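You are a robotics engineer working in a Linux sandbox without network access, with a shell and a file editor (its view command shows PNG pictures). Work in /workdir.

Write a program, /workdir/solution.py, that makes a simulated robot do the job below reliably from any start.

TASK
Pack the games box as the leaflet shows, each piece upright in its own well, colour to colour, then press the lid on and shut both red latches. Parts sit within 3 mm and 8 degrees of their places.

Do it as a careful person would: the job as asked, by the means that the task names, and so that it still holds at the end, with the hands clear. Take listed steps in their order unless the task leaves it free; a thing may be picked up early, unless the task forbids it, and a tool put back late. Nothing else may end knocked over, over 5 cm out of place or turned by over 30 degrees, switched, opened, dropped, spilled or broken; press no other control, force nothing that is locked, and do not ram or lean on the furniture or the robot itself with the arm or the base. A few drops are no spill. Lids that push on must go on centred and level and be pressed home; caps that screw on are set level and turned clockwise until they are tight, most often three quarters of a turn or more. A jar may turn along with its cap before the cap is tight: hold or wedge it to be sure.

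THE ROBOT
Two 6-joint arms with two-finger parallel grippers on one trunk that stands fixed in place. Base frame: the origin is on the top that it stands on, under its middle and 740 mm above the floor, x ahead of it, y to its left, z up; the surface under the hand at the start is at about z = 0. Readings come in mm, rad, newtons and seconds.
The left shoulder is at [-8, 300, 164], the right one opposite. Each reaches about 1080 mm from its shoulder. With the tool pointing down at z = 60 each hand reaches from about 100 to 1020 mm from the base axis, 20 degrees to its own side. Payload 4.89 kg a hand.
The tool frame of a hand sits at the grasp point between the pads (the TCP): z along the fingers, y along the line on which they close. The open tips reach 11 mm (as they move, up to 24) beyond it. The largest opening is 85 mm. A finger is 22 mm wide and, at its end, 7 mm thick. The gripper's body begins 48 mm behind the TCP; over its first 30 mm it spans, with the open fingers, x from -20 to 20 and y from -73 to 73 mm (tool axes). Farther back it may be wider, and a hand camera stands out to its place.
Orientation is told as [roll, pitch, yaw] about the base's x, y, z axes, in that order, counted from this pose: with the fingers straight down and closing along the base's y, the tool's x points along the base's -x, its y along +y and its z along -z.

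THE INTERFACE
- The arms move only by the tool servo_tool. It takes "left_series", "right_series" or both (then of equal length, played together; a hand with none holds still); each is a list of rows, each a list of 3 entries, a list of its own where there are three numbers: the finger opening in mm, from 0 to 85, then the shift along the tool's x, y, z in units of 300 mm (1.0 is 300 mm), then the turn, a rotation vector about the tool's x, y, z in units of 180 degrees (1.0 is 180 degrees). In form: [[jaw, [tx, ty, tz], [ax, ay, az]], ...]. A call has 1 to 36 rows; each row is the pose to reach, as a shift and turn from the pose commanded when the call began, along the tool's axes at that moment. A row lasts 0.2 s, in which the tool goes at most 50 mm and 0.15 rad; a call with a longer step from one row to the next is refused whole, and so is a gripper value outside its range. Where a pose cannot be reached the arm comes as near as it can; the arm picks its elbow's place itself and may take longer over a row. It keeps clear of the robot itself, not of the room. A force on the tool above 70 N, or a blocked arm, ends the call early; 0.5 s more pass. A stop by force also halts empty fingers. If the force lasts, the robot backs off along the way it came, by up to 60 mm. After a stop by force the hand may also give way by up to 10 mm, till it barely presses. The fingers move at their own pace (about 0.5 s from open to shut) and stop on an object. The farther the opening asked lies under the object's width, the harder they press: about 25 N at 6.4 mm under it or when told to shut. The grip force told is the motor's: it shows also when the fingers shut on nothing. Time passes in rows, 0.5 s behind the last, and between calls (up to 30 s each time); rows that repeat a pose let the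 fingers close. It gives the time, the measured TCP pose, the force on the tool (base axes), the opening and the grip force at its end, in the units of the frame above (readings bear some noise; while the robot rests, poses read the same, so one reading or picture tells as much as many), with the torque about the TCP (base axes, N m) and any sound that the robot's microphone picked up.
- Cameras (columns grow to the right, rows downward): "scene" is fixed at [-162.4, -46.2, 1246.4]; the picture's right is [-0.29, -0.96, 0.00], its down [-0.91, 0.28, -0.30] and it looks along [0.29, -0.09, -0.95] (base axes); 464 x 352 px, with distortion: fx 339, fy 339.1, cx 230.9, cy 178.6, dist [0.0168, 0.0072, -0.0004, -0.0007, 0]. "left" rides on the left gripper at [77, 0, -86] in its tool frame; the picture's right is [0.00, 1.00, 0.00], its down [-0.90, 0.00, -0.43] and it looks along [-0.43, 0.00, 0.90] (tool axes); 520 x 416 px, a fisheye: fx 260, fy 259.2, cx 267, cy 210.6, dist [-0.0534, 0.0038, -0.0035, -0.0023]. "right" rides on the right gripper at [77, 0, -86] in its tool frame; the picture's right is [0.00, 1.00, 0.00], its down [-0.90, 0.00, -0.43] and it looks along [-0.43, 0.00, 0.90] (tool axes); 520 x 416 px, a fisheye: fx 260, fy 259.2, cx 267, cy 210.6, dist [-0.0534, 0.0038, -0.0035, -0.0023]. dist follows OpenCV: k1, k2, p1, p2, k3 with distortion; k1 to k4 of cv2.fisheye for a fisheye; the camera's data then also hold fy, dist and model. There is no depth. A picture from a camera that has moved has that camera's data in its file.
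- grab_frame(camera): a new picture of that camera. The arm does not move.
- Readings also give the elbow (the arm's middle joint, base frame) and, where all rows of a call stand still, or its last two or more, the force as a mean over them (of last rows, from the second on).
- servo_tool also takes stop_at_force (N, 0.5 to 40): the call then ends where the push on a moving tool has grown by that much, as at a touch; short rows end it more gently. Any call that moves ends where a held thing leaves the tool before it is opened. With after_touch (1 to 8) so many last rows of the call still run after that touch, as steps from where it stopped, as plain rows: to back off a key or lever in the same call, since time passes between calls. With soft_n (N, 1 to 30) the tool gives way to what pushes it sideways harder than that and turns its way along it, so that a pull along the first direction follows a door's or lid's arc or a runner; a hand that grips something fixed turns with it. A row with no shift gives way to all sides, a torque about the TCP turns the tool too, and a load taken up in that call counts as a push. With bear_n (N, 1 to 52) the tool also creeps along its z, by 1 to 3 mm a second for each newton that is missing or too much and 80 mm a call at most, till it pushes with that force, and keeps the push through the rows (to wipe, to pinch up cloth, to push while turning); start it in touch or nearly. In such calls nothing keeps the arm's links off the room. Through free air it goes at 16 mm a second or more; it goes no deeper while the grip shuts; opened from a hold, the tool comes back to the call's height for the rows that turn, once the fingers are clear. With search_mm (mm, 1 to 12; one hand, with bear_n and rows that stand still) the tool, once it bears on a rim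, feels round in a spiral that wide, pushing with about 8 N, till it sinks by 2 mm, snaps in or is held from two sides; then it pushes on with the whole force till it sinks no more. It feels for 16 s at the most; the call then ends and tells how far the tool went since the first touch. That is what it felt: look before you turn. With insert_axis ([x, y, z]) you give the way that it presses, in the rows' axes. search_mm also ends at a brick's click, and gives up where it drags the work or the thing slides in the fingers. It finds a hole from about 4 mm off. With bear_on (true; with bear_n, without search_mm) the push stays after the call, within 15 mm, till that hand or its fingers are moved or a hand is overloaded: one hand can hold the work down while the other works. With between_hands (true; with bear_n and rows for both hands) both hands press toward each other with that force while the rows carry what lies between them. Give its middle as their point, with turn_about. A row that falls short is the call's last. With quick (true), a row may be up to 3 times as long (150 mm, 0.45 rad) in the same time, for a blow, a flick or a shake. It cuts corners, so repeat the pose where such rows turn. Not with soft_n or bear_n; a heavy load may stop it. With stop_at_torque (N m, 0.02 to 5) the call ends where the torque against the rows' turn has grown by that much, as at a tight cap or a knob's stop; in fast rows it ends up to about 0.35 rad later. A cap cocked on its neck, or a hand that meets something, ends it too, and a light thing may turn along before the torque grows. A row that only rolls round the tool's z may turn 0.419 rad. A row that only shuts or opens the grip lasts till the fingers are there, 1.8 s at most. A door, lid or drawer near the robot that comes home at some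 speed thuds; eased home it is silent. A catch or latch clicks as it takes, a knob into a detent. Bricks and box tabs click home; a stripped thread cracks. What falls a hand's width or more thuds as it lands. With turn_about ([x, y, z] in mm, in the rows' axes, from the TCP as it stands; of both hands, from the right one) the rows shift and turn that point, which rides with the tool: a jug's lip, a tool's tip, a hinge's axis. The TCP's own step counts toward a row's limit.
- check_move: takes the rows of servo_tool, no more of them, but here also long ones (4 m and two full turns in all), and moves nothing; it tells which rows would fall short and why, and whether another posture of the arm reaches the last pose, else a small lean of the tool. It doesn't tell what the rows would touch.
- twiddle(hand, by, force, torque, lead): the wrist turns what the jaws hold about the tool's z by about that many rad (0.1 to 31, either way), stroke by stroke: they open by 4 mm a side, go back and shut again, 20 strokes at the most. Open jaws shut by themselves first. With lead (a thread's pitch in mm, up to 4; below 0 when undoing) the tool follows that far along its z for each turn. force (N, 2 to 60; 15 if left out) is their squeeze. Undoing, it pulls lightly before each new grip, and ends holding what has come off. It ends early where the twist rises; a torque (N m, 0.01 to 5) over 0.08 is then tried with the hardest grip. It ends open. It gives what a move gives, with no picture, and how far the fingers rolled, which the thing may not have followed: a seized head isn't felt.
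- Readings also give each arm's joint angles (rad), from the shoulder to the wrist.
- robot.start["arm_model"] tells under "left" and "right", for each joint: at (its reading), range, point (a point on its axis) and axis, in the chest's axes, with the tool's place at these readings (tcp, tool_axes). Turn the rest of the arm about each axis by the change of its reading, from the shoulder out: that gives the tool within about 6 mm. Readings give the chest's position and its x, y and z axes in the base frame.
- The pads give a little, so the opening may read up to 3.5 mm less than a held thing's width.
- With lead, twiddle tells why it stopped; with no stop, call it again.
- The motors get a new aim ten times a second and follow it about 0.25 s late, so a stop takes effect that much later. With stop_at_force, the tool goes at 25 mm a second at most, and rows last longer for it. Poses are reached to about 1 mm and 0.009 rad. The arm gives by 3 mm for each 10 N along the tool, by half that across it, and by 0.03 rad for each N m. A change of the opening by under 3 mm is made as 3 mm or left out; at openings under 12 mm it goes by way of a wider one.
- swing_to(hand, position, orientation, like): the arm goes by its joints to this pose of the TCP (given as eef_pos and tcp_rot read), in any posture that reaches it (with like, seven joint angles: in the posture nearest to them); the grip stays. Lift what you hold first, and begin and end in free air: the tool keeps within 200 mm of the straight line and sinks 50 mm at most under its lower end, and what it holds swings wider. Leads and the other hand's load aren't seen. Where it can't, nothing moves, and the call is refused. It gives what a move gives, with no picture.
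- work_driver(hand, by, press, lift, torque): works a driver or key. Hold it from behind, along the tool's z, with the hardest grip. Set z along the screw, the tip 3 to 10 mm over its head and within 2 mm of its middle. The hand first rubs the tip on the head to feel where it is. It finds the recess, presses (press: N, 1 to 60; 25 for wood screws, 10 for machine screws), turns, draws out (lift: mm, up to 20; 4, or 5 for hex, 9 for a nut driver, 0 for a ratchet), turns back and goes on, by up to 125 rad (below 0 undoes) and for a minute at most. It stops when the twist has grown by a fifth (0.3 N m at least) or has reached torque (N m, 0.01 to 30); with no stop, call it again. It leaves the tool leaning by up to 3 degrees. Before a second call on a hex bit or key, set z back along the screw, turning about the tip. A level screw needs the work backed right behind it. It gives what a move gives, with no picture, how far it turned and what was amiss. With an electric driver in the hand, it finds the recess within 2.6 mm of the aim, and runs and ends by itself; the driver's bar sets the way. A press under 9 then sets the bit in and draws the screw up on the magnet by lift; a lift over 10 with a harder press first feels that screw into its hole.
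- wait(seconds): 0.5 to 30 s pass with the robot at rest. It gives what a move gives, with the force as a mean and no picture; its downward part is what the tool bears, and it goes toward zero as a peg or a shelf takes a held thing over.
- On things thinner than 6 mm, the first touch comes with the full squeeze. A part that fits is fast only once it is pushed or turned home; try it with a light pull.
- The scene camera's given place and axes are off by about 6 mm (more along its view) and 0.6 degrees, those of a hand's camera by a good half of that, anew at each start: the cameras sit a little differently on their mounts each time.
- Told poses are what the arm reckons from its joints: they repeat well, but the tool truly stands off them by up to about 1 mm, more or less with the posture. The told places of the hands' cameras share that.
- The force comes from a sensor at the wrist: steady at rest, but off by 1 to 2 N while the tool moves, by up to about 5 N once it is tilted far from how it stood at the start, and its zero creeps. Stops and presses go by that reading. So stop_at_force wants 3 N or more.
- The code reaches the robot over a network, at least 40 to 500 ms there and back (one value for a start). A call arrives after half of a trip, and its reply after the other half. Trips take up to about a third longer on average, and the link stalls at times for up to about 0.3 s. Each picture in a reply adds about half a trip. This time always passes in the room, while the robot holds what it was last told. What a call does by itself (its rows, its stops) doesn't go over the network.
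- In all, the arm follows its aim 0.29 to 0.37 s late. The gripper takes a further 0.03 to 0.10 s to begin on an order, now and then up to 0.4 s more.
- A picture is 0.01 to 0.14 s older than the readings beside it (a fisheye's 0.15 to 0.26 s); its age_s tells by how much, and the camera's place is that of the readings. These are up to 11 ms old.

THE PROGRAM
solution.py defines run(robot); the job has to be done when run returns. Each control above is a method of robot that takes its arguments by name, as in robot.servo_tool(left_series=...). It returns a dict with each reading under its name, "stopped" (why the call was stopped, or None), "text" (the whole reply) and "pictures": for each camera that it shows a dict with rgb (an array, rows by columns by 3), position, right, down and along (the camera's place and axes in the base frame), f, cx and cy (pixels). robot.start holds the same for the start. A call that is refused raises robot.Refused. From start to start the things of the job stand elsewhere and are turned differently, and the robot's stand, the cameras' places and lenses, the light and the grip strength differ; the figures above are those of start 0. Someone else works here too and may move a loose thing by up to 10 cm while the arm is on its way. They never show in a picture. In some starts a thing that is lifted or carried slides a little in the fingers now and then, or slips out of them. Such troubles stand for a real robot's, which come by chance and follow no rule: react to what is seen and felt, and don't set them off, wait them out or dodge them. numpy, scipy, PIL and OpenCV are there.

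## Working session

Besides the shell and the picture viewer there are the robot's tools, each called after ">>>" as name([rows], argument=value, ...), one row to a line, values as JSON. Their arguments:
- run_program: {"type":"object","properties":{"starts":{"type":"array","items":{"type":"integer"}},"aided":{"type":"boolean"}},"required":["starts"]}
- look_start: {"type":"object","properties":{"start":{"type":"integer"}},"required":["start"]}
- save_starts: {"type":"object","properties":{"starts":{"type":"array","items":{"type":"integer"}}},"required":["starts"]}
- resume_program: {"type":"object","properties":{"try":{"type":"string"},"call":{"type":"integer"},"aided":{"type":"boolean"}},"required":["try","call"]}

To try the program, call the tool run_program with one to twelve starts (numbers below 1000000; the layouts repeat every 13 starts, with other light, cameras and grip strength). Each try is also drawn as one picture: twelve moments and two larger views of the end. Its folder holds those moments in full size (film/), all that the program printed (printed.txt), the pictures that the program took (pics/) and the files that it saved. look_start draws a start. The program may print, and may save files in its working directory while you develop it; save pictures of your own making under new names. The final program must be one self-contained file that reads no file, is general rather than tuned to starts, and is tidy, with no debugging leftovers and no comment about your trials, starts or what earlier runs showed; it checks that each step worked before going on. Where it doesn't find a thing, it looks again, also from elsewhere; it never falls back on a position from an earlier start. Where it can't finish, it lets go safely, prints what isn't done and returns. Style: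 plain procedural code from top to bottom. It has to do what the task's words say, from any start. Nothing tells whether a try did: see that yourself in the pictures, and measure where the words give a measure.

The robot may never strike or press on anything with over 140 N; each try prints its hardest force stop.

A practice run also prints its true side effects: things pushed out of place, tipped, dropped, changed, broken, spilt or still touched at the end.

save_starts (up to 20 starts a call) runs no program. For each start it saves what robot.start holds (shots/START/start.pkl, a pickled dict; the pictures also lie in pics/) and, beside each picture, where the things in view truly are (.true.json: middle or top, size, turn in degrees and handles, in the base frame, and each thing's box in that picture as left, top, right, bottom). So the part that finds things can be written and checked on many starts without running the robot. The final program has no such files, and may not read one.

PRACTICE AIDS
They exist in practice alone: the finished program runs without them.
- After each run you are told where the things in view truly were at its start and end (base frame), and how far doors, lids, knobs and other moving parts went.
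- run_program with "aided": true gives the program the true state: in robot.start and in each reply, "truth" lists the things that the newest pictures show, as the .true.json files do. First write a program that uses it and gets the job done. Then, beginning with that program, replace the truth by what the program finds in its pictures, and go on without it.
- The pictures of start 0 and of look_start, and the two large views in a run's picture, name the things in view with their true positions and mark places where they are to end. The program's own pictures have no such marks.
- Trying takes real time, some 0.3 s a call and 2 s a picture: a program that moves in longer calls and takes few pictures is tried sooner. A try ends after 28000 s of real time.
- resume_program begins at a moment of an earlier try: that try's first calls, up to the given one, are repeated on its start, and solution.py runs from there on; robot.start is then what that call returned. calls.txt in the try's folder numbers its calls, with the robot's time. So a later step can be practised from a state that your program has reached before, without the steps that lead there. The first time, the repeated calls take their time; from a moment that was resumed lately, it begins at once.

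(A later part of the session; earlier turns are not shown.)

```bash
cd /workdir && ls && wc -l src/* && cat mk.sh res.sh ed.py
```

```text
c1.py
c2.py
cam.py
core.py
dev.py
ds.py
e11.py
e12.py
e13.py
e14.py
e15.py
e16.py
e17.py
e18.py
e19.py
e20.py
e21.py
e22.py
e23.py
e24.py
e25.py
e26.py
e27.py
e28.py
ed.py
explib.py
hv.py
inj.py
lay.py
m1.py
m2.py
m3.py
m4.npy
mk.sh
mounts.pkl
o1.txt
o2.txt
pics
res.sh
runs
shots
shp.py
solution.py
src
src_v1
start0
t1.py
t10.py
t11.py
t12.py
t13.py
t14.py
t15.py
t16.py
t17.py
t18.py
t19.py
t2.py
t20.py
t21.py
t22.py
t23.py
t24.py
t25.py
t26.py
t27.py
t28.py
t29.py
t3.py
t30.py
t31.py
t32.py
t33.py
t34.py
t4.py
t5.py
t6.py
t7.py
t8.py
t9.py
things.pkl
up.py
v
vt.py
  139 src/p1_head.py
  171 src/p2_things.py
  445 src/p3_see.py
  140 src/p4_plan.py
  126 src/p5_move.py
  369 src/p6_hold.py
  301 src/p7_job.py
 1691 total
#!/bin/bash
cd /workdir; cat src/p[1-9]_*.py > core.py
if [ "$1" = final ]; then cp core.py solution.py; else cat core.py dev.py $1 > solution.py; fi
python -m pyflakes core.py 2>/dev/null; python -c "import solution"
#!/bin/bash
# res.sh RUN LOOK experiment.py : experiment defines go(robot)
cd /workdir; python - "$@" <<'P'
import sys,pickle,glob,base64,zlib
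d=pickle.load(open(glob.glob(f'runs/{sys.argv[1]}*')[0]+'/look%03d.pkl'%int(sys.argv[2]),'rb'))
print('call',d['calls'],d['tag'])
open('/tmp/res.py','w').write(open(sys.argv[3]).read()+'''
def _run(robot):
    import base64,zlib
    state.update(_pk.loads(zlib.decompress(base64.b64decode(%r)))); state['reading']=robot.start; _C[0]=%d
    go(robot)
'''%(base64.b64encode(zlib.compress(pickle.dumps(d['state']))),d['calls']))
P
./mk.sh /tmp/res.py
def sub(f,old,new,cnt=1):
    f='/workdir/src/'+{1:'p1_head',2:'p2_things',3:'p3_see',4:'p4_plan',5:'p5_move',6:'p6_hold',7:'p7_job'}[f]+'.py'
    s=open(f).read(); assert old in s,(f,old); open(f,'w').write(s.replace(old,new) if cnt==0 else s.replace(old,new,cnt))
def func(f,name,new):
    import re
    f='/workdir/src/'+{1:'p1_head',2:'p2_things',3:'p3_see',4:'p4_plan',5:'p5_move',6:'p6_hold',7:'p7_job'}[f]+'.py'
    s=open(f).read(); a=s.index('def %s('%name); m=re.search(r'\n\n\n(?=\S)',s[a:]); b=a+m.start() if m else len(s.rstrip('\n'))
    open(f,'w').write(s[:a]+new.strip('\n')+s[b:] if new.strip() else s[:a].rstrip('\n')+s[b:])
```

```bash
cd /workdir && cat src/p1_head.py src/p2_things.py
```

```text
"""Pack the games box: insert, eleven pieces, lid and both latches.

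Lengths are in mm and angles in degrees, in the robot's base frame. A hand's pose is
[x, y, z, yaw, lean, roll]: the fingers point down, turned by yaw about the vertical, leant about
the line on which they close and rolled across it. A thing's frame is (origin, axes).
"""
import re

import cv2
import numpy as np
from scipy.ndimage import gaussian_filter1d
from scipy.optimize import least_squares
from scipy.spatial.transform import Rotation

# ---------------------------------------------------------------- the robot

SIDE = {"left": 1, "right": -1}
OTHER = {"left": "right", "right": "left"}
BASE = {"left": np.array([60.0, 420.0]), "right": np.array([60.0, -420.0])}
MAST = np.array([-40.0, 0.0])
SHOULDER_HEIGHT, ARM_OFFSET, WRIST_LINK, HAND_LENGTH = 164, 134, 100, 242
CAMERA_PLACE = np.array([77.0, 0.0, -86.0])
READY_HEADING, PARK_HEADING, PARK_RADIUS, PARK_HEIGHT = -10, 150, 420, 360
FAR_BOUND = 675
TABLE = np.array([[-90, -500], [FAR_BOUND, 540]])

# Hand places (x, y, yaw) that overlook the table, and nearer ones for a search.
SURVEY = {"left": [(160, -180, -90), (400, -120, 0), (390, 300, 0)],
          "right": [(160, 170, 90), (420, 60, 0), (460, -300, 0)]}
SURVEY_HEIGHT = 320
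SEARCH_PLACES = [(120, -220), (330, -350), (520, -280), (350, -100), (150, -60), (150, 190), (380, 130), (380, 370)]
HOVER, SPARE, RELEASE = 45, 15, 8
GOES = 6

# What is known at the moment: the last readings, the hand at work, the jaw orders, the
# corrections of the camera mounts, the frames of the things seen and what the hand carries.
state = {}


class Setback(Exception):
    """A step did not work out; the caller looks again and has another go."""


class OutOfReach(Setback):
    """The robot cannot follow a planned move; nothing has moved."""


# ---------------------------------------------------------------- geometry

def wrap(angle, period=360):
    return (angle + period / 2) % period - period / 2


def about_z(angle):
    return Rotation.from_euler("z", angle, degrees=True).as_matrix()


def flat_frame(x, y, z, yaw):
    return np.array([x, y, z], float), about_z(yaw)


def yaw_of(frame):
    return np.degrees(np.arctan2(frame[1][1, 0], frame[1][0, 0]))


def to_base(frame, points):
    return frame[0] + np.asarray(points, float) @ frame[1].T


def to_local(frame, points):
    return (np.asarray(points, float) - frame[0]) @ frame[1]


def compose(outer, inner):
    return to_base(outer, inner[0]), outer[1] @ inner[1]


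def relative(outer, frame):
    return to_local(outer, frame[0]), outer[1].T @ frame[1]


def turned(frame, angle):
    """The frame turned on the spot about the vertical."""
    return frame[0], about_z(angle) @ frame[1]


def tilt_of(frame):
    return np.degrees(np.arccos(np.clip(frame[1][2, 2], -1, 1)))


def hand_pose(x, y, z, yaw, lean=0):
    return np.array([x, y, z, yaw, lean, 0], float)


def tool_axes(poses):
    return Rotation.from_euler("xyz", np.asarray(poses)[..., :2:-1], degrees=True).as_matrix() * [-1, 1, -1]


def tool_frame(pose):
    return np.array(pose[:3], float), tool_axes(pose)


def pose_of(frame):
    place, axes = frame
    angles = [np.arctan2(-axes[..., 1, 0], -axes[..., 0, 0]), np.arcsin(axes[..., 2, 0].clip(-1, 1)),
              np.arctan2(axes[..., 2, 1], -axes[..., 2, 2])]
    return np.concatenate([place, np.degrees(np.stack(angles, -1))], -1)


def pose_for(goal, grip):
    """The pose of the hand that brings a thing, held in this frame of the tool, to the goal."""
    return pose_of(compose(goal, relative(grip, flat_frame(0, 0, 0, 0))))


def shifted(pose, x=0.0, y=0.0, z=0.0):
    return np.asarray(pose, float) + [x, y, z, 0, 0, 0]


def solid(frame, middle, half, radius=0.0):
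    """A prism in a frame; its plan is a rectangle with corners of that radius."""
    return to_base(frame, middle), frame[1], np.array(half, float), radius


def post(x, y, radius, bottom, top):
    return solid(flat_frame(x, y, 0, 0), [0, 0, (bottom + top) / 2],
                 [radius, radius, (top - bottom) / 2], radius)


def distance_to(solids, points):
    """Signed distance from each point to the nearest of the solids."""
    nearest = np.full(points.shape[:-1], 1e3)
    for middle, axes, half, radius in solids:
        q = np.abs((points - middle) @ axes) - half
        x, y, z = q[..., 0] + radius, q[..., 1] + radius, q[..., 2]
        plan = np.hypot(np.maximum(x, 0), np.maximum(y, 0)) + np.minimum(np.maximum(x, y), 0) - radius
        gap = np.hypot(np.maximum(plan, 0), np.maximum(z, 0)) + np.minimum(np.maximum(plan, z), 0)
        nearest = np.minimum(nearest, gap)
    return nearest


# ---------------------------------------------------------------- the things

# Colours as two tints relative to the table top, with the least and the most brightness.
COLOURS = {
    "table": (0, 0, 0, 9), "wood": (0.06, 0.12, 0.25, 9), "brown": (0.23, 0.22, 0, 0.55),
    "white": (-0.05, -0.17, 0.45, 9), "pink": (0.025, -0.14, 0.5, 9), "red": (0.7, 0.35, 0.15, 9),
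    "orange": (0.42, 0.57, 0.28, 9), "yellow": (0.15, 0.65, 0.3, 9), "lime": (-0.17, 0.91, 0.2, 9),
    "green": (-0.48, 0.04, 0.12, 9), "teal": (-0.54, -0.54, 0.2, 9), "blue": (-0.18, -0.78, 0.12, 9),
    "purple": (0.15, -0.63, 0.2, 9),
}
TINTS = np.array([[1, -1, 0], [1, 1, -2]]) / np.sqrt([[2], [6]])

# The pieces in the leaflet's order: kind, colour and the place of the well in the insert.
PIECES = {
    "first die": ("die", "white", (-82, 0)), "second die": ("die", "white", (82, 0)),
    "purple tub": ("tub", "purple", (45, 0)), "orange tub": ("tub", "orange", (-45, 0)),
    "blue pawn": ("pawn", "blue", (66, -47)), "green pawn": ("pawn", "green", (22, -47)),
    "yellow pawn": ("pawn", "yellow", (-22, -47)), "red pawn": ("pawn", "red", (-66, -47)),
    "shaker": ("shaker", "brown", (66, 44)), "timer": ("timer", "teal", (-70, 45)),
    "cards": ("cards", "blue", (-4, 45)),
}
# Half length, half width, height and corner radius; the origin is the middle of the foot.
SIZES = {
    "die": (11, 11, 22, 2), "tub": (13.5, 13.5, 34, 13.5), "pawn": (10, 10, 41, 10),
    "shaker": (17, 17, 40, 17), "timer": (12, 12, 42, 12), "cards": (31, 8, 42, 1),
    "insert": (104.5, 70, 14, 22), "box": (130, 92, 58, 40), "lid": (134, 96, 19, 42),
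    "ball": (60, 60, 72, 60),
}
WELLS = {"die": (11.7, 11.7, 0), "tub": (13.6, 13.6, 13.6), "pawn": (10.5, 10.5, 10.5),
         "shaker": (17.7, 17.7, 17.7), "timer": (12.7, 12.7, 12.7), "cards": (31.8, 8.8, 0)}
RINGS = {"tub": 18, "pawn": 14.9}
SYMMETRY = {"die": 90, "cards": 180, "insert": 180, "lid": 180}
# How a thing is held: its width there, the height of the finger tips, and how far off its middle at most.
GRIPS = {"die": (22, 12.5, 11), "tub": (27, 16, 6), "pawn": (14, 15, 6), "shaker": (34, 18, 6),
         "timer": (24, 18, 6), "cards": (16, 18, 22), "insert": (12, 18, 0), "lid": (27, 10.2, 40)}
# By how much a thing may be tipped over once it has fallen.
TILTS = {"die": [0], "tub": (0, 90, 180), "insert": (0, 12, 24), "lid": (0, 12, 24, 36)}
BOX_FLOOR, WELL_DEPTH, LID_SEAT, STRAP_HEIGHT = 4, 10, 45.5, 18.5
HINGE_X, HINGE_Z, LATCH_HALF_WIDTH, HOOK_HEIGHT, LATCH_OPEN = 137, 38, 43.4, 26.3, 118
# The way of the finger tip's edge round a hinge while it shuts the latch: mm outward and upward.
LATCH_PATH = [(37, -32), (30.6, -32), (29.9, -26.4), (28.3, -20), (26.5, -14), (26, -8.3), (24.7, -2.8), (22.7, 2.4),
              (20, 7), (17, 11), (13.2, 14.3), (10, 16.4), (6, 18), (2.5, 18.7), (-0.5, 19)]
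LEAFLET_HALF_WIDTH, LEAFLET_LENGTH, LEAFLET_SLOPE = 210, 297, 63


def kind_of(name):
    return PIECES[name][0] if name in PIECES else name


def rounded(half_x, half_y, radius, *heights):
    """Points round a rectangle with rounded corners, at each of the heights."""
    angles = np.radians(np.concatenate([np.linspace(0, 90, 10) + 90 * k for k in range(4)]))
    corners = np.repeat([[1, 1], [-1, 1], [-1, -1], [1, -1]], 10, axis=0)
    plan = corners * [half_x - radius, half_y - radius] + radius * np.c_[np.cos(angles), np.sin(angles)]
    return np.vstack([np.c_[plan, np.full(len(plan), z)] for z in heights])


def disc(radius, *heights):
    return rounded(radius, radius, radius, *heights)


def sphere(radius, height):
    return np.vstack([disc(radius * np.cos(a), height + radius * np.sin(a)) for a in np.linspace(-1.4, 1.4, 11)])


def latch_frame(box, end, angle):
    """The frame of a latch that stands open by the angle: on its hinge, x outward when shut."""
    hinge = compose(box, flat_frame(end * HINGE_X, 0, HINGE_Z, 90 - 90 * end))
    return compose(hinge, (np.zeros(3), Rotation.from_euler("y", angle, degrees=True).as_matrix()))


def parts_of(name):
    """The look of a thing, as convex parts: (points, colour, colour around it)."""
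    kind = kind_of(name)
    if name in PIECES:
        shapes = {"die": [rounded(10.9, 10.9, 2, 1, 21.2)], "cards": [rounded(30.7, 7.8, 0, 1, 41.8)],
                  "tub": [disc(13.25, 27, 34), disc(13.3, 12.4, 24)], "shaker": [disc(16.9, 0.8, 40)],
                  "timer": [disc(11.3, 35, 42), disc(11.8, 2.5, 5)],
                  "pawn": [disc(9.6, 1, 12), disc(5.5, 12, 30), sphere(7, 33.8)]}
        return [(points, PIECES[name][1], "table") for points in shapes[kind]]
    if kind == "insert":
        parts = [(rounded(104.5, 70, 22, 0, 14), "wood", None)]
        for piece, (shape, colour, (x, y)) in PIECES.items():
            if shape in RINGS:
                parts.append((disc(RINGS[shape], 14) + [x, y, 0], colour, "wood"))
            if piece not in state["packed"]:
                parts.append((rounded(*WELLS[shape], 14) + [x, y, 0], "shade", "wood"))
        return parts
    if kind == "box":
        latch = [[x, s * LATCH_HALF_WIDTH, z] for x, z in ((1.5, -2.5), (2.8, 25.8), (-14.6, 26.6)) for s in (-1, 1)]
        latches = [(to_base(latch_frame(flat_frame(0, 0, 0, 0), end, LATCH_OPEN), latch), "red", "table") for end in (-1, 1)]
        return [(rounded(128.8, 90.9, 40, 45, 58), "white", "table"), *latches]
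    if kind == "lid":
        return [(rounded(132.7, 94.9, 42.5, 8, 18.6), "pink", "table"), (rounded(57.6, 13.2, 0, 15, 17.1), "red", "pink")]
    if kind == "leaflet":
        rise = np.array([np.cos(np.radians(LEAFLET_SLOPE)), 0, np.sin(np.radians(LEAFLET_SLOPE))])
        margins = [(LEAFLET_HALF_WIDTH * np.array(sides), up) for sides, up in (((0.94, 1), 130), ((-1, -0.94), 130), ((-1, 1), 14))]
        return [(np.array([up * rise + [0, y, 0] for up in (0, top) for y in sides]), "white", "table") for sides, top in margins]
    return [(sphere(33, 38), "lime", "table")]


def balls_of(name):
    """Balls [x, y, z, radius] in a thing's frame that line its sides."""
    half_x, half_y, height, corner = SIZES[kind_of(name)]
    radius = min(half_x, half_y, height / 2)
    levels = np.linspace(radius, height - radius, int(np.ceil(height / radius)) - 1)
    ring = rounded(half_x - radius, half_y - radius, max(corner - radius, 0), 0)
    ring = np.vstack([ring, ring[:1]])
    along = np.append(0, np.cumsum(np.linalg.norm(np.diff(ring, axis=0), axis=1)))
    stations = np.linspace(0, along[-1], int(along[-1] / max(radius, 14)) + 1, endpoint=False)
    plan = np.c_[np.interp(stations, along, ring[:, 0]), np.interp(stations, along, ring[:, 1])]
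    return np.array([[x, y, z, radius + (corner < radius) * 2] for x, y in plan for z in levels])


def solids_of(name, frame):
    """What the hand has to keep clear of."""
    if name == "leaflet":
        sheet = compose(frame, (np.zeros(3), Rotation.from_euler("y", 90 - LEAFLET_SLOPE, degrees=True).as_matrix()))
        return [solid(sheet, [60, 0, LEAFLET_LENGTH / 2], [60, LEAFLET_HALF_WIDTH, LEAFLET_LENGTH / 2])]
    half_x, half_y, height, corner = SIZES[kind_of(name)]
    if name == "box":
        return [part for s in (-1, 1) for part in (
            solid(frame, [0, s * (half_y - 5), height - 9], [half_x, 5, 9]),
            solid(frame, [s * (half_x - 5), 0, height - 9], [5, half_y, 9]),
            solid(frame, [0, s * (half_y - 9), 20], [half_x - 8, 4, 20]),
            solid(frame, [s * (half_x - 10), 0, 20], [5, half_y - 8, 20]),
            solid(frame, [s * (HINGE_X + 12), 0, HINGE_Z - 5], [19, LATCH_HALF_WIDTH, 9]))]
    if name == "insert":
        return [solid(frame, [0, 0, 2], [half_x, half_y, 2], corner), solid(frame, [0, 0, 26], [15, 6, 12])]
    return [solid(frame, [0, 0, height / 2], [half_x, half_y, height / 2], corner)]


def half_sizes(name):
    return np.multiply(SIZES[kind_of(name)][:3], [1, 1, 0.5])


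def middle_of(name, frame):
    return to_base(frame, half_sizes(name) * [0, 0, 1])


def resting_frames(name, place, tilt, step, spins=(0, 90, 180, 270)):
    """Frames in which a thing, tipped over by that angle, rests on the place."""
    half = half_sizes(name)
    angles = [[spin, tilt, yaw] for spin in (spins if tilt % 180 else [0]) for yaw in range(0, 360, step)]
    return [(place + [0, 0, np.abs(axes[2]) @ half] - half[2] * axes[:, 2], axes)
            for axes in Rotation.from_euler("zyz", angles, degrees=True).as_matrix()]


def well_frame(name):
    return compose(frame_of("insert"), flat_frame(*PIECES[name][2], SIZES["insert"][2] - WELL_DEPTH, 0))


def frame_of(name):
    """Where a thing is now, as far as is known."""
    if name == state["held"]:
        return compose(measured_frame(state["hand"]), state["grip"])
    return well_frame(name) if name in state["packed"] else state["things"][name]


def obstacles(*without):
    return [part for name in state["things"] if name != state["held"] and name not in without
            for part in solids_of(name, frame_of(name))]


def moved_balls(frame, balls):
    return np.c_[to_base(frame, balls[:, :3]), balls[:, 3]]


def carried_balls():
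    return state["held"] and moved_balls(state["grip"], balls_of(state["held"]))
```

```bash
cd /workdir && cat src/p3_see.py
```

```text
# ---------------------------------------------------------------- pictures

def look(robot, hand):
    """A picture from a hand at rest. Its camera's place also tells the bias of the hand's readings."""
    state["reading"] = robot.wait(seconds=0.5)
    picture = robot.grab_frame(camera=hand)["pictures"][hand]
    place, axes = measured_frame(hand)
    state["pictures"][hand] += 1
    state["bias"][hand] += (picture["position"] - place - axes @ CAMERA_PLACE) / state["pictures"][hand]
    return dict(picture, hand=hand, rgb=picture["rgb"].astype(np.float32),
                axes=np.array([picture["right"], picture["down"], picture["along"]]),
                balls=moved_balls(measured_frame(hand), hand_balls(measured_width(hand))))


def pixels(view, points, mount=None):
    """Where points show in a hand camera's fisheye picture."""
    mount = state["mount"][view["hand"]] if mount is None else mount
    q = ((points - view["position"]) @ view["axes"].T - mount[:3]) @ Rotation.from_rotvec(mount[3:]).as_matrix()
    off = np.hypot(q[..., 0], q[..., 1]) + 1e-9
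    angle = np.minimum(np.arctan2(off, q[..., 2]), 1.3)
    bent = angle * np.polyval([*view["dist"][3::-1], 1], angle ** 2) / off
    return np.stack([view["f"] * bent * q[..., 0] + view["cx"], view["fy"] * bent * q[..., 1] + view["cy"]], -1)


def eye_of(view):
    return view["position"] + state["mount"][view["hand"]][:3] @ view["axes"]


def flattened(view, points, level):
    """Where the lines of sight to the points meet the level plane at that height."""
    eye = eye_of(view)
    return eye[:2] + (points[..., :2] - eye[:2]) * (eye[2] - level) / np.maximum(eye[2] - points[..., 2:], 5)


def in_picture(view, places, margin=0):
    rows, columns = view["rgb"].shape[:2]
    u, v = places[..., 0], places[..., 1]
    return ((np.minimum(u, columns - 1 - u) > margin) & (np.minimum(v, rows - 1 - v) > margin)
            & (np.hypot(u - view["cx"], v - view["cy"]) < view["f"] - margin))


def colours_at(view, places):
    """Colours at these places of the picture; the table top gives 1, 1, 1."""
    places = places.astype(np.float32)
    colours = cv2.remap(view["rgb"], places[..., 0], places[..., 1], cv2.INTER_CUBIC)
    return colours * in_picture(view, places)[..., None] / state["table"][view["hand"]]


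def table_colour(views):
    """The colour of the table top in one camera's wide views."""
    ground = np.mgrid[0:450:6, -350:350:6, 0:1].reshape(3, -1).T.astype(float)
    samples = []
    for view in views:
        u, v = pixels(view, ground[unhidden(view, ground)]).astype(int).T
        samples.append(view["rgb"][v, u] + 1)
    samples = np.vstack(samples)
    brightness = samples.mean(1, keepdims=True)
    return np.median(samples / brightness, axis=0) * np.median(brightness)


def unhidden(view, points, but=None):
    """Which points lie in the picture and not behind the hand or a piece."""
    eye = eye_of(view)
    pieces = [moved_balls(frame_of(name), balls_of(name)) for name in PIECES if name in state["things"] and name != but]
    balls = np.vstack([view["balls"], *pieces])
    rays = points - eye
    lengths = np.linalg.norm(rays, axis=1, keepdims=True)
    ahead = (rays / lengths) @ (balls[:, :3] - eye).T
    aside = np.sqrt(np.maximum(((balls[:, :3] - eye) ** 2).sum(1) - ahead ** 2, 0))
    behind = (aside < balls[:, 3] + 0.008 * ahead) & (ahead > 0) & (ahead < lengths + 0.5 * balls[:, 3])
    return ~behind.any(1) & in_picture(view, pixels(view, points), 5)


def likeness(colours, colour):
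    """From 0 to 1, how well each of the colours fits a named one."""
    *tint, darkest, brightest = COLOURS[colour]
    brightness = colours.mean(-1)
    strength = np.hypot(*tint)
    origin = np.array([-0.03, -0.08]) if strength > 0.3 else np.zeros(2)
    seen, wanted = colours @ TINTS.T / (brightness[..., None] + 0.08) - origin, tint - origin
    along = seen @ wanted / (wanted @ wanted)
    across = np.abs(seen @ [wanted[1], -wanted[0]]) / np.linalg.norm(wanted)
    fits = [(along - 0.3) / 0.3, 2 - across / (0.03 + 0.05 * min(strength / 0.5, 1)), (2.6 - along) / 0.6,
            (brightness - darkest) / 0.1, (brightest - brightness) / 0.1]
    return np.clip(np.min(fits, axis=0), 0, 1).astype(np.float32)


def overhead(view, middle, level, cells, cell):
    """The picture redrawn as a square map of the level plane at that height."""
    offsets = np.arange(-cells, cells + 1) * cell
    grid = np.stack(np.broadcast_arrays(middle[0] + offsets, middle[1] + offsets[:, None], level), -1)
    return cv2.GaussianBlur(colours_at(view, pixels(view, grid)), (0, 0), 0.7)


def shape_scores(view, name, frames, reach, cell):
    """Slide a thing's coloured shape over the picture, from each of the frames by up to reach.

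    A shape scores for its colour inside it and loses for that colour just outside it.
    """
    parts = [part for part in parts_of(name) if part[1] in COLOURS]
    level = to_base(frames[0], parts[-1][0].mean(0))[2]
    middle = frames[0][0][:2]
    shapes = [[flattened(view, to_base(frame, part[0]), level) - middle for part in parts] for frame in frames]
    band = max(int(round(5 / cell)), 2)
    half = int(min(max(np.abs(flat).max() for shape in shapes for flat in shape), 300) / cell) + band + 1
    colours = overhead(view, middle, level, half + int(reach / cell), cell)
    maps = {colour: likeness(colours, colour) for _, colour, _ in parts}
    numbers = {colour: number for number, colour in enumerate(maps, 1)}
    scores = []
    for shape in shapes:
        canvas = np.zeros((2 * half + 1, 2 * half + 1), np.uint8)
        for flat, (_, colour, _) in zip(shape, parts):
            corners = cv2.convexHull(np.round((flat / cell + half) * 16).astype(np.int32))
            cv2.fillConvexPoly(canvas, corners, numbers[colour], shift=4)
        total = 1
        for colour, number in numbers.items():
            inside = (canvas == number).astype(np.float32)
            around = cv2.dilate(inside, np.ones((2 * band + 1, 2 * band + 1))) - inside
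            kernel = inside / max(inside.sum(), 1) - around / max(around.sum(), 1)
            total = total * np.maximum(cv2.matchTemplate(maps[colour], kernel, cv2.TM_CCORR), 0.02) ** (1 / len(maps))
        scores.append(total)
    return np.array(scores)


def match(views, name, frames, reach, cell):
    """The best score over all the views together, and the frame that gives it."""
    scores = sum(shape_scores(view, name, frames, reach, cell) for view in views) / len(views)
    best, row, column = np.unravel_index(scores.argmax(), scores.shape)
    shift = (np.array([column, row]) - int(reach / cell)) * cell
    return scores.max(), (frames[best][0] + np.append(shift, 0), frames[best][1])


def outline(view, name, frame):
    """Points on a thing's visible outlines: in its frame, their normals in the picture, and contrasts."""
    parts = [part for part in parts_of(name) if part[2]]
    spacing = 2.5 * eye_of(view)[2] / view["f"]
    hulls, found = [], []
    for points, _, _ in parts:
        flat = flattened(view, to_base(frame, points), 0)
        order = cv2.convexHull(flat.astype(np.float32), returnPoints=False)[:, 0]
        order = np.append(order, order[0])
        hulls.append((points[order], flat[order]))
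    for k, ((corners, flat), (_, colour, around)) in enumerate(zip(hulls, parts)):
        along = np.append(0, np.cumsum(np.linalg.norm(np.diff(flat, axis=0), axis=1) + 1e-6))
        stations = np.arange(spacing / 2, along[-1], spacing)
        points, before, after = (np.stack([np.interp(stations + step, along, c) for c in corners.T], 1)
                                 for step in (0, -0.3 * spacing, 0.3 * spacing))
        keep = np.ones(len(points), bool)
        seen = flattened(view, to_base(frame, points), 0)
        for j, (_, other) in enumerate(hulls):
            if j != k and around == "table":
                keep &= [cv2.pointPolygonTest(other.astype(np.float32), tuple(p), True) < -spacing / 2 for p in seen]
        tangents = pixels(view, to_base(frame, after)) - pixels(view, to_base(frame, before))
        normals = tangents[:, ::-1] * [-1, 1] / (np.linalg.norm(tangents, axis=1, keepdims=True) + 1e-9)
        if colour in ("shade", "brown"):
            contrast = -np.ones(3)
        else:
            step = np.subtract(COLOURS[colour][:2], COLOURS[around][:2])
            contrast = step @ TINTS / np.linalg.norm(step) / min(np.linalg.norm(step), 0.4)
        found.append(np.hstack([points, normals, np.tile(contrast, (len(points), 1))])[keep])
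    found = np.vstack(found)
    found = found[unhidden(view, to_base(frame, found[:, :3]), name)]
    if name in PIECES and "box" in state["things"]:
        found = found[in_sight(view, to_base(frame, found[:, :3]), solids_of("box", frame_of("box")))]
    return found[:, :3], found[:, 3:5], found[:, 5:]


def find_edges(view, name, frame, reach):
    """Look across a thing's outlines for their edges: points, normals, places found, weights."""
    points, normals, contrasts = outline(view, name, frame)
    if not len(points):
        return points, normals, normals, np.zeros(0)
    starts = pixels(view, to_base(frame, points))
    steps = np.arange(-reach - 1, reach + 1.01, 0.25)
    colours = colours_at(view, starts[:, None] + steps[:, None] * normals[:, None])
    signal = (colours * contrasts[:, None]).sum(2) / (colours.mean(2).max(1, keepdims=True) + 0.08)
    fall = -4 * gaussian_filter1d(signal, 3, axis=1, order=1, mode="nearest")
    peak = (fall * np.exp(-0.3 * (steps / reach) ** 2))[:, 4:-4].argmax(1) + 4
    before, top, after = (fall[np.arange(len(peak)), peak + k] for k in (-1, 0, 1))
    offsets = steps[peak] + 0.25 * np.clip((after - before) / np.maximum(4 * top - 2 * before - 2 * after, 1e-6), -1, 1)
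    weights = np.clip((top - 0.06) / 0.14, 0, 1) * (top >= 0.98 * np.maximum(before, after))
    return points, normals, starts + offsets[:, None] * normals, weights


def edge_misses(view, frame, edges, mount=None):
    points, normals, places, _ = edges
    return ((pixels(view, to_base(frame, points), mount) - places) * normals).sum(1)


def nudged(frame, change, axes=np.eye(3)):
    """A frame shifted along, and turned in degrees about, these axes."""
    return frame[0] + axes @ change[:3], Rotation.from_rotvec(axes @ change[3:], degrees=True).as_matrix() @ frame[1]


def fit(views, name, frame, leeway=(20, 20, 0, 0, 0, 20), axes=np.eye(3), reaches=(5, 3, 2)):
    """Pull a thing's outlines onto the pictures' edges, moving it within the leeway.

    Returns the frame, the share of the outlines that lies on edges, and each view's edges.
    """
    leeway, change = np.array(leeway, float), np.zeros(6)

    def misses(c):
        return np.concatenate([edge_misses(view, nudged(frame, c * leeway, axes), e) for view, e in zip(views, edges)])

    for reach in reaches:
        edges = [find_edges(view, name, nudged(frame, change * leeway, axes), reach) for view in views]
        weights = np.concatenate([e[3] for e in edges])
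        if weights.sum() < 5:
            return frame, 0.0, edges
        change = least_squares(lambda c: np.append(weights * misses(c), 0.5 * c), change,
                               loss="cauchy", f_scale=reach / 4, max_nfev=12).x
    return nudged(frame, change * leeway, axes), np.mean((np.abs(misses(change)) < 0.8) & (weights > 0.2)), edges


def mount_from(views, frame):
    """The camera's offset on its mount that makes several views of the insert agree.

    Returns the offset, the insert's frame, and the share of the edges that then fit.
    """
    edges = []
    for view in views:
        turns = [nudged(frame, np.array([0, 0, 0, 0, 0, turn])) for turn in range(-6, 7, 2)]
        edges += fit([view], "insert", match([view], "insert", turns, 30, 2)[1], (20, 20, 8, 2, 2, 20))[2]

    def insert_at(c):
        return nudged(frame, np.array([c[6], c[7], 0, 0, 0, c[8]]))

    def misses(c):
        return np.concatenate([e[3] * edge_misses(view, insert_at(c), e, c[:6]) for view, e in zip(views, edges)])

    c = np.zeros(9)
    for scale in (5, 0.4):
        c = least_squares(lambda c: np.r_[misses(c), c[:3] / 10, c[3:6] * 60], c, loss="cauchy", f_scale=scale, x_scale="jac").x
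    good = (np.abs(misses(c)) < 0.6) & (np.concatenate([e[3] for e in edges]) > 0.2)
    return c[:6], insert_at(c), min(part.mean() for part in np.split(good, np.cumsum([len(e[3]) for e in edges])[:-1]))


# ---------------------------------------------------------------- finding things

def open_line(points, eyes, solids):
    """Which lines from the points to the eyes pass through none of the solids."""
    rays = points[..., None, :] + np.linspace(-0.02, 0.7, 50)[:, None] * (eyes - points)[..., None, :]
    return distance_to(solids, rays).min(-1) > 0


def in_sight(view, points, solids):
    """Which points lie over the table, in the picture, and behind none of the solids."""
    over_table = np.all((points[:, :2] > TABLE[0]) & (points[:, :2] < TABLE[1]), axis=1)
    return over_table & in_picture(view, pixels(view, points), 5) & open_line(points, eye_of(view), solids)


def shows_pips(view, frame):
    """Dark spots on top tell a die from a glint."""
    top = np.stack(np.broadcast_arrays(*np.meshgrid(np.arange(-10, 11), np.arange(-10, 11)), 22), -1)
    light = cv2.GaussianBlur(colours_at(view, pixels(view, to_base(frame, top))).mean(2), (0, 0), 1)
    return (light / (cv2.morphologyEx(light, cv2.MORPH_CLOSE, np.ones((9, 9))) + 0.01))[3:-3, 3:-3].min() < 0.88


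def spots_of(view, name):
    """The places that show a patch of a piece's colour."""
    eye = eye_of(view)
    cell = eye[2] / 200
    alike = likeness(overhead(view, eye, 20, 270, cell), PIECES[name][1])
    spots = cv2.GaussianBlur(alike, (0, 0), 5 / cell) - cv2.GaussianBlur(alike, (0, 0), 18 / cell)
    rows, columns = np.nonzero((spots > 0.15) & (spots == cv2.dilate(spots, np.ones((int(30 / cell),) * 2))))
    places = np.c_[eye[:2] + (np.c_[columns, rows] - 270) * cell, np.full(len(rows), 20.0)]
    places = places[np.argsort(-spots[rows, columns])]
    return places[in_sight(view, places + [0, 0, 4], obstacles(name) + robot_feet())][:6]


def sightings(view, name, places):
    """Where near these places a piece may stand in this view: (score, frame)."""
    kind, found = kind_of(name), []
    for x, y, _ in places:
        turns = range(0, SYMMETRY[kind], 6) if kind in SYMMETRY else [0]
        reach = 34 if kind in ("cards", "timer") else 20
        score, frame = match([view], name, [flat_frame(x, y, 0, turn) for turn in turns], reach, eye_of(view)[2] / 285)
        if score > 0.25 and all(gap_between(frame, other) > 8 for _, other in found):
            frame, support, _ = fit([view], name, frame, (20, 20, 0, 0, 0, 20 * (kind in SYMMETRY)), reaches=(3, 2, 2))
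            if kind != "die" or shows_pips(view, frame):
                found.append((score * support, frame))
    return found


def gap_between(a, b):
    return np.linalg.norm(a[0][:2] - b[0][:2])


def find_piece(name, views):
    """Note the place on which the views agree best. Tells whether there is one."""
    found = [sighting for view in views for sighting in sightings(view, name, spots_of(view, name))]
    votes = [score + sum(s for s, other in found if gap_between(frame, other) < 18) for score, frame in found]
    if max(votes, default=0) > 0.6:
        state["things"][name] = found[np.argmax(votes)][1]
    return max(votes, default=0) > 0.6


def piece_seen_again(view, name):
    """Correct a standing piece's frame by a close view, also if it was moved. Tells whether it shows."""
    known = frame_of(name)
    nearby = [place for place in spots_of(view, name) if np.linalg.norm((place - known[0])[:2]) < 150]
    found = [(score - 0.001 * gap_between(frame, known) + 0.1 * (gap_between(frame, known) < 10), frame)
             for score, frame in sightings(view, name, [known[0], *nearby])]
    score, frame = max(found, key=lambda sighting: sighting[0], default=(0, None))
    if score > 0.3:
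        state["things"][name] = frame
    return score > 0.3


def find_large(name, views):
    """Note the frame of the insert, box, lid, leaflet or ball. Tells whether a view shows it."""
    turns = {"insert": range(0, 360, 6), "leaflet": range(-24, 25, 4), "ball": [0]}.get(name, range(0, 180, 6))
    level = frame_of(name)[0][2] if name in state["things"] else 0
    best = ({"insert": 0.1, "leaflet": 0.15}.get(name, 0.2), None)
    for view in views:
        eye = eye_of(view)
        score, frame = match([view], name, [flat_frame(eye[0], eye[1], level, turn) for turn in turns], 0.8 * eye[2], 4)
        if score > best[0] and np.all((frame[0][:2] > TABLE[0]) & (frame[0][:2] < TABLE[1])):
            score, frame = match([view], name, [turned(frame, turn) for turn in (-4, -2, 0, 2, 4)], 24, 2)
            frame, support, _ = fit([view], name, frame, reaches=(6, 3, 2))
            if score * support ** 0.5 > best[0]:
                best = (score * support ** 0.5, frame)
    if best[1] is not None:
        state["things"][name] = best[1]
    return best[1] is not None


def levels_under(name, place):
    """The heights at which a fallen thing may rest there."""
    if name not in PIECES:
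        return [0, SIZES["box"][2]]
    return [frame_of(carrier)[0][2] + height for carrier, height in (("insert", 14), ("insert", 4), ("lid", 14))
            if np.all(np.abs(to_local(frame_of(carrier), place)[:2]) < SIZES[carrier][:2])] or [0]


def stances_seen(views, name, place):
    """How well each way of lying near this place fits the views: (score, frame)."""
    kind = kind_of(name)
    spins = {"insert": (0, 90, 180, 270), "lid": (0, 90), "cards": (0, 90)}.get(kind, [0])
    reach, cell = (20, eye_of(views[0])[2] / 200) if name in PIECES else (160, 5)
    for tilt in TILTS.get(kind, (0, 90)):
        for level in levels_under(name, place):
            frames = resting_frames(name, np.append(place[:2], level), tilt, 12, spins)
            score, frame = match(views, name, frames, reach, cell)
            leeway = (20, 20, 10, 15, 15, 20) if len(views) > 1 else (20, 20, 0, 0, 0, 20)
            frame, support, _ = fit(views, name, frame, leeway, reaches=(4, 3, 2) if name in PIECES else (12, 8, 5, 3, 2))
            yield score * support ** 0.5, frame


def lettering():
    """The word on the card pack, drawn at two pixels to the mm."""
    canvas = cv2.putText(np.zeros((200, 600), np.uint8), "CARDS", (20, 150), cv2.FONT_HERSHEY_SIMPLEX, 5, 255, 22)
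    left, top, width, height = cv2.boundingRect(canvas)
    word = cv2.resize(canvas[top:top + height, left:left + width], (77, 19), interpolation=cv2.INTER_AREA)
    return cv2.GaussianBlur(word.astype(np.float32), (0, 0), 1)


def top_evidence(view, name, frame):
    """How much a view speaks for the top of a piece being where the frame has it."""
    kind, sight = kind_of(name), to_local(frame, eye_of(view)) - half_sizes(name) * [0, 0, 1]
    sight /= np.linalg.norm(sight)

    def colours(x, y, z):
        return colours_at(view, pixels(view, to_base(frame, np.stack(np.broadcast_arrays(x, y, z), -1))))

    near, row = np.linspace(-2, 2, 5), np.linspace(-2, 2, 5)[:, None]
    if kind == "tub":
        return likeness(colours(*(13 * sight[:2] / np.hypot(*sight[:2])), 6 + row), "white").mean()
    if kind == "shaker":
        return sight[2] * np.clip(2 - 22 * colours(3 * near, 3 * row, 40 * (sight[2] > 0)).mean(), -1, 1)
    if kind == "timer" and abs(sight[2]) < 0.4:
        sand, glass = (colours(near, row, z).mean((0, 1)) for z in (13, 29))
        return 10 * (sand / sand.mean() - glass / glass.mean()) @ TINTS[1]
    if kind == "die" and sight[2] > 0.35:
        light = colours(5.3 * np.arange(-1, 2), 5.3 * np.arange(-1, 2)[:, None], 22).mean(2).ravel()
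        return max((light[1::2].min() - light[::2].max()) / (light.max() + 0.01) - 0.15, -0.1)
    if kind == "cards" and abs(sight[1]) > 0.3:
        face = np.sign(sight[1])
        light = colours(face * np.arange(22, -22, -0.5), face * 8, np.arange(28, 14, -0.5)[:, None]).mean(2)
        return cv2.matchTemplate(light.astype(np.float32), lettering(), cv2.TM_CCOEFF_NORMED).max()
    return 0


def right_way_round(views, name, frame):
    """Of the frames that give a piece the same outline, the one whose top the views show."""
    kind = kind_of(name)
    pivot = np.array([0, 0, 23.2 if kind == "tub" else half_sizes(name)[2]])
    turns = {"pawn": [(0, 0)], "die": [(0, 0), (180, 0), (90, 0), (-90, 0), (0, 90), (0, -90)]}.get(kind, [(0, 0), (180, 0)])
    frames = [compose(frame, (pivot - axes @ pivot, axes)) for axes in Rotation.from_euler("xy", turns, degrees=True).as_matrix()]
    return max(frames, key=lambda f: np.mean([top_evidence(view, name, f) for view in views]) + 0.01 * f[1][2, 2])


def tidied(name, frame):
    """Drop what is only noise in a fallen thing's frame: a slight tilt, a round piece's spin."""
    middle, axis = middle_of(name, frame), frame[1][:, 2]
    if tilt_of(frame) < (12 if name in PIECES else 3):
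        level = min([0, *levels_under(name, middle)], key=lambda height: abs(height - frame[0][2]))
        return flat_frame(*middle[:2], level if abs(level - frame[0][2]) < 4 else frame[0][2], yaw_of(frame))
    if kind_of(name) in SYMMETRY:
        return frame
    return frame[0], Rotation.from_euler("yz", [np.arccos(axis[2]), np.arctan2(axis[1], axis[0])]).as_matrix()


def find_fallen(name, views, within=np.inf):
    """Note the frame of a thing that may lie any way up. Tells whether the views show it."""
    known = middle_of(name, frame_of(name))
    places, found = [] if name in PIECES else [known], []
    for place in (place for view in views if name in PIECES for place in spots_of(view, name)):
        if np.linalg.norm((place - known)[:2]) < within and all(np.linalg.norm(place - other) > 20 for other in places):
            places.append(place)
    for place in places:
        showing = [view for view in views if name not in PIECES or in_sight(view, place[None] + [0, 0, 4], obstacles(name))[0]]
        found += stances_seen(showing, name, place)
    score, frame = max(found, key=lambda stance: stance[0], default=(0, None))
    if score > 0.3:
        state["things"][name] = tidied(name, right_way_round(views, name, frame) if name in PIECES else frame)
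    return score > 0.3


def find(name, views):
    if name in state["upset"]:
        return find_fallen(name, views)
    return find_piece(name, views) if name in PIECES else find_large(name, views)


def seen_again(view, name):
    """Correct a thing's frame by a close view, also if it was moved. Tells whether it shows."""
    if name in PIECES:
        return piece_seen_again(view, name)
    for searched in (False, True):
        if searched and not find_large(name, [view]):
            return False
        frame, support, edges = fit([view], name, frame_of(name))
        if support > (0.6 if searched or gap_between(frame, frame_of(name)) > 1.5 else 0.4) and len(edges[0][0]) > 80:
            state["things"][name] = frame
            return True
    return False


def label_end(view):
    """-1 or 1: the end of the empty box that bears the pale green label."""
    patch = np.stack(np.broadcast_arrays(*np.meshgrid(np.arange(60, 81), np.arange(-14, 15)), 2), -1)
    ends = [colours_at(view, pixels(view, to_base(frame_of("box"), patch * [end, 1, 1]))).mean((0, 1)) for end in (-1, 1)]
    return -1 if ends[0][0] / ends[0][1] < ends[1][0] / ends[1][1] else 1
```

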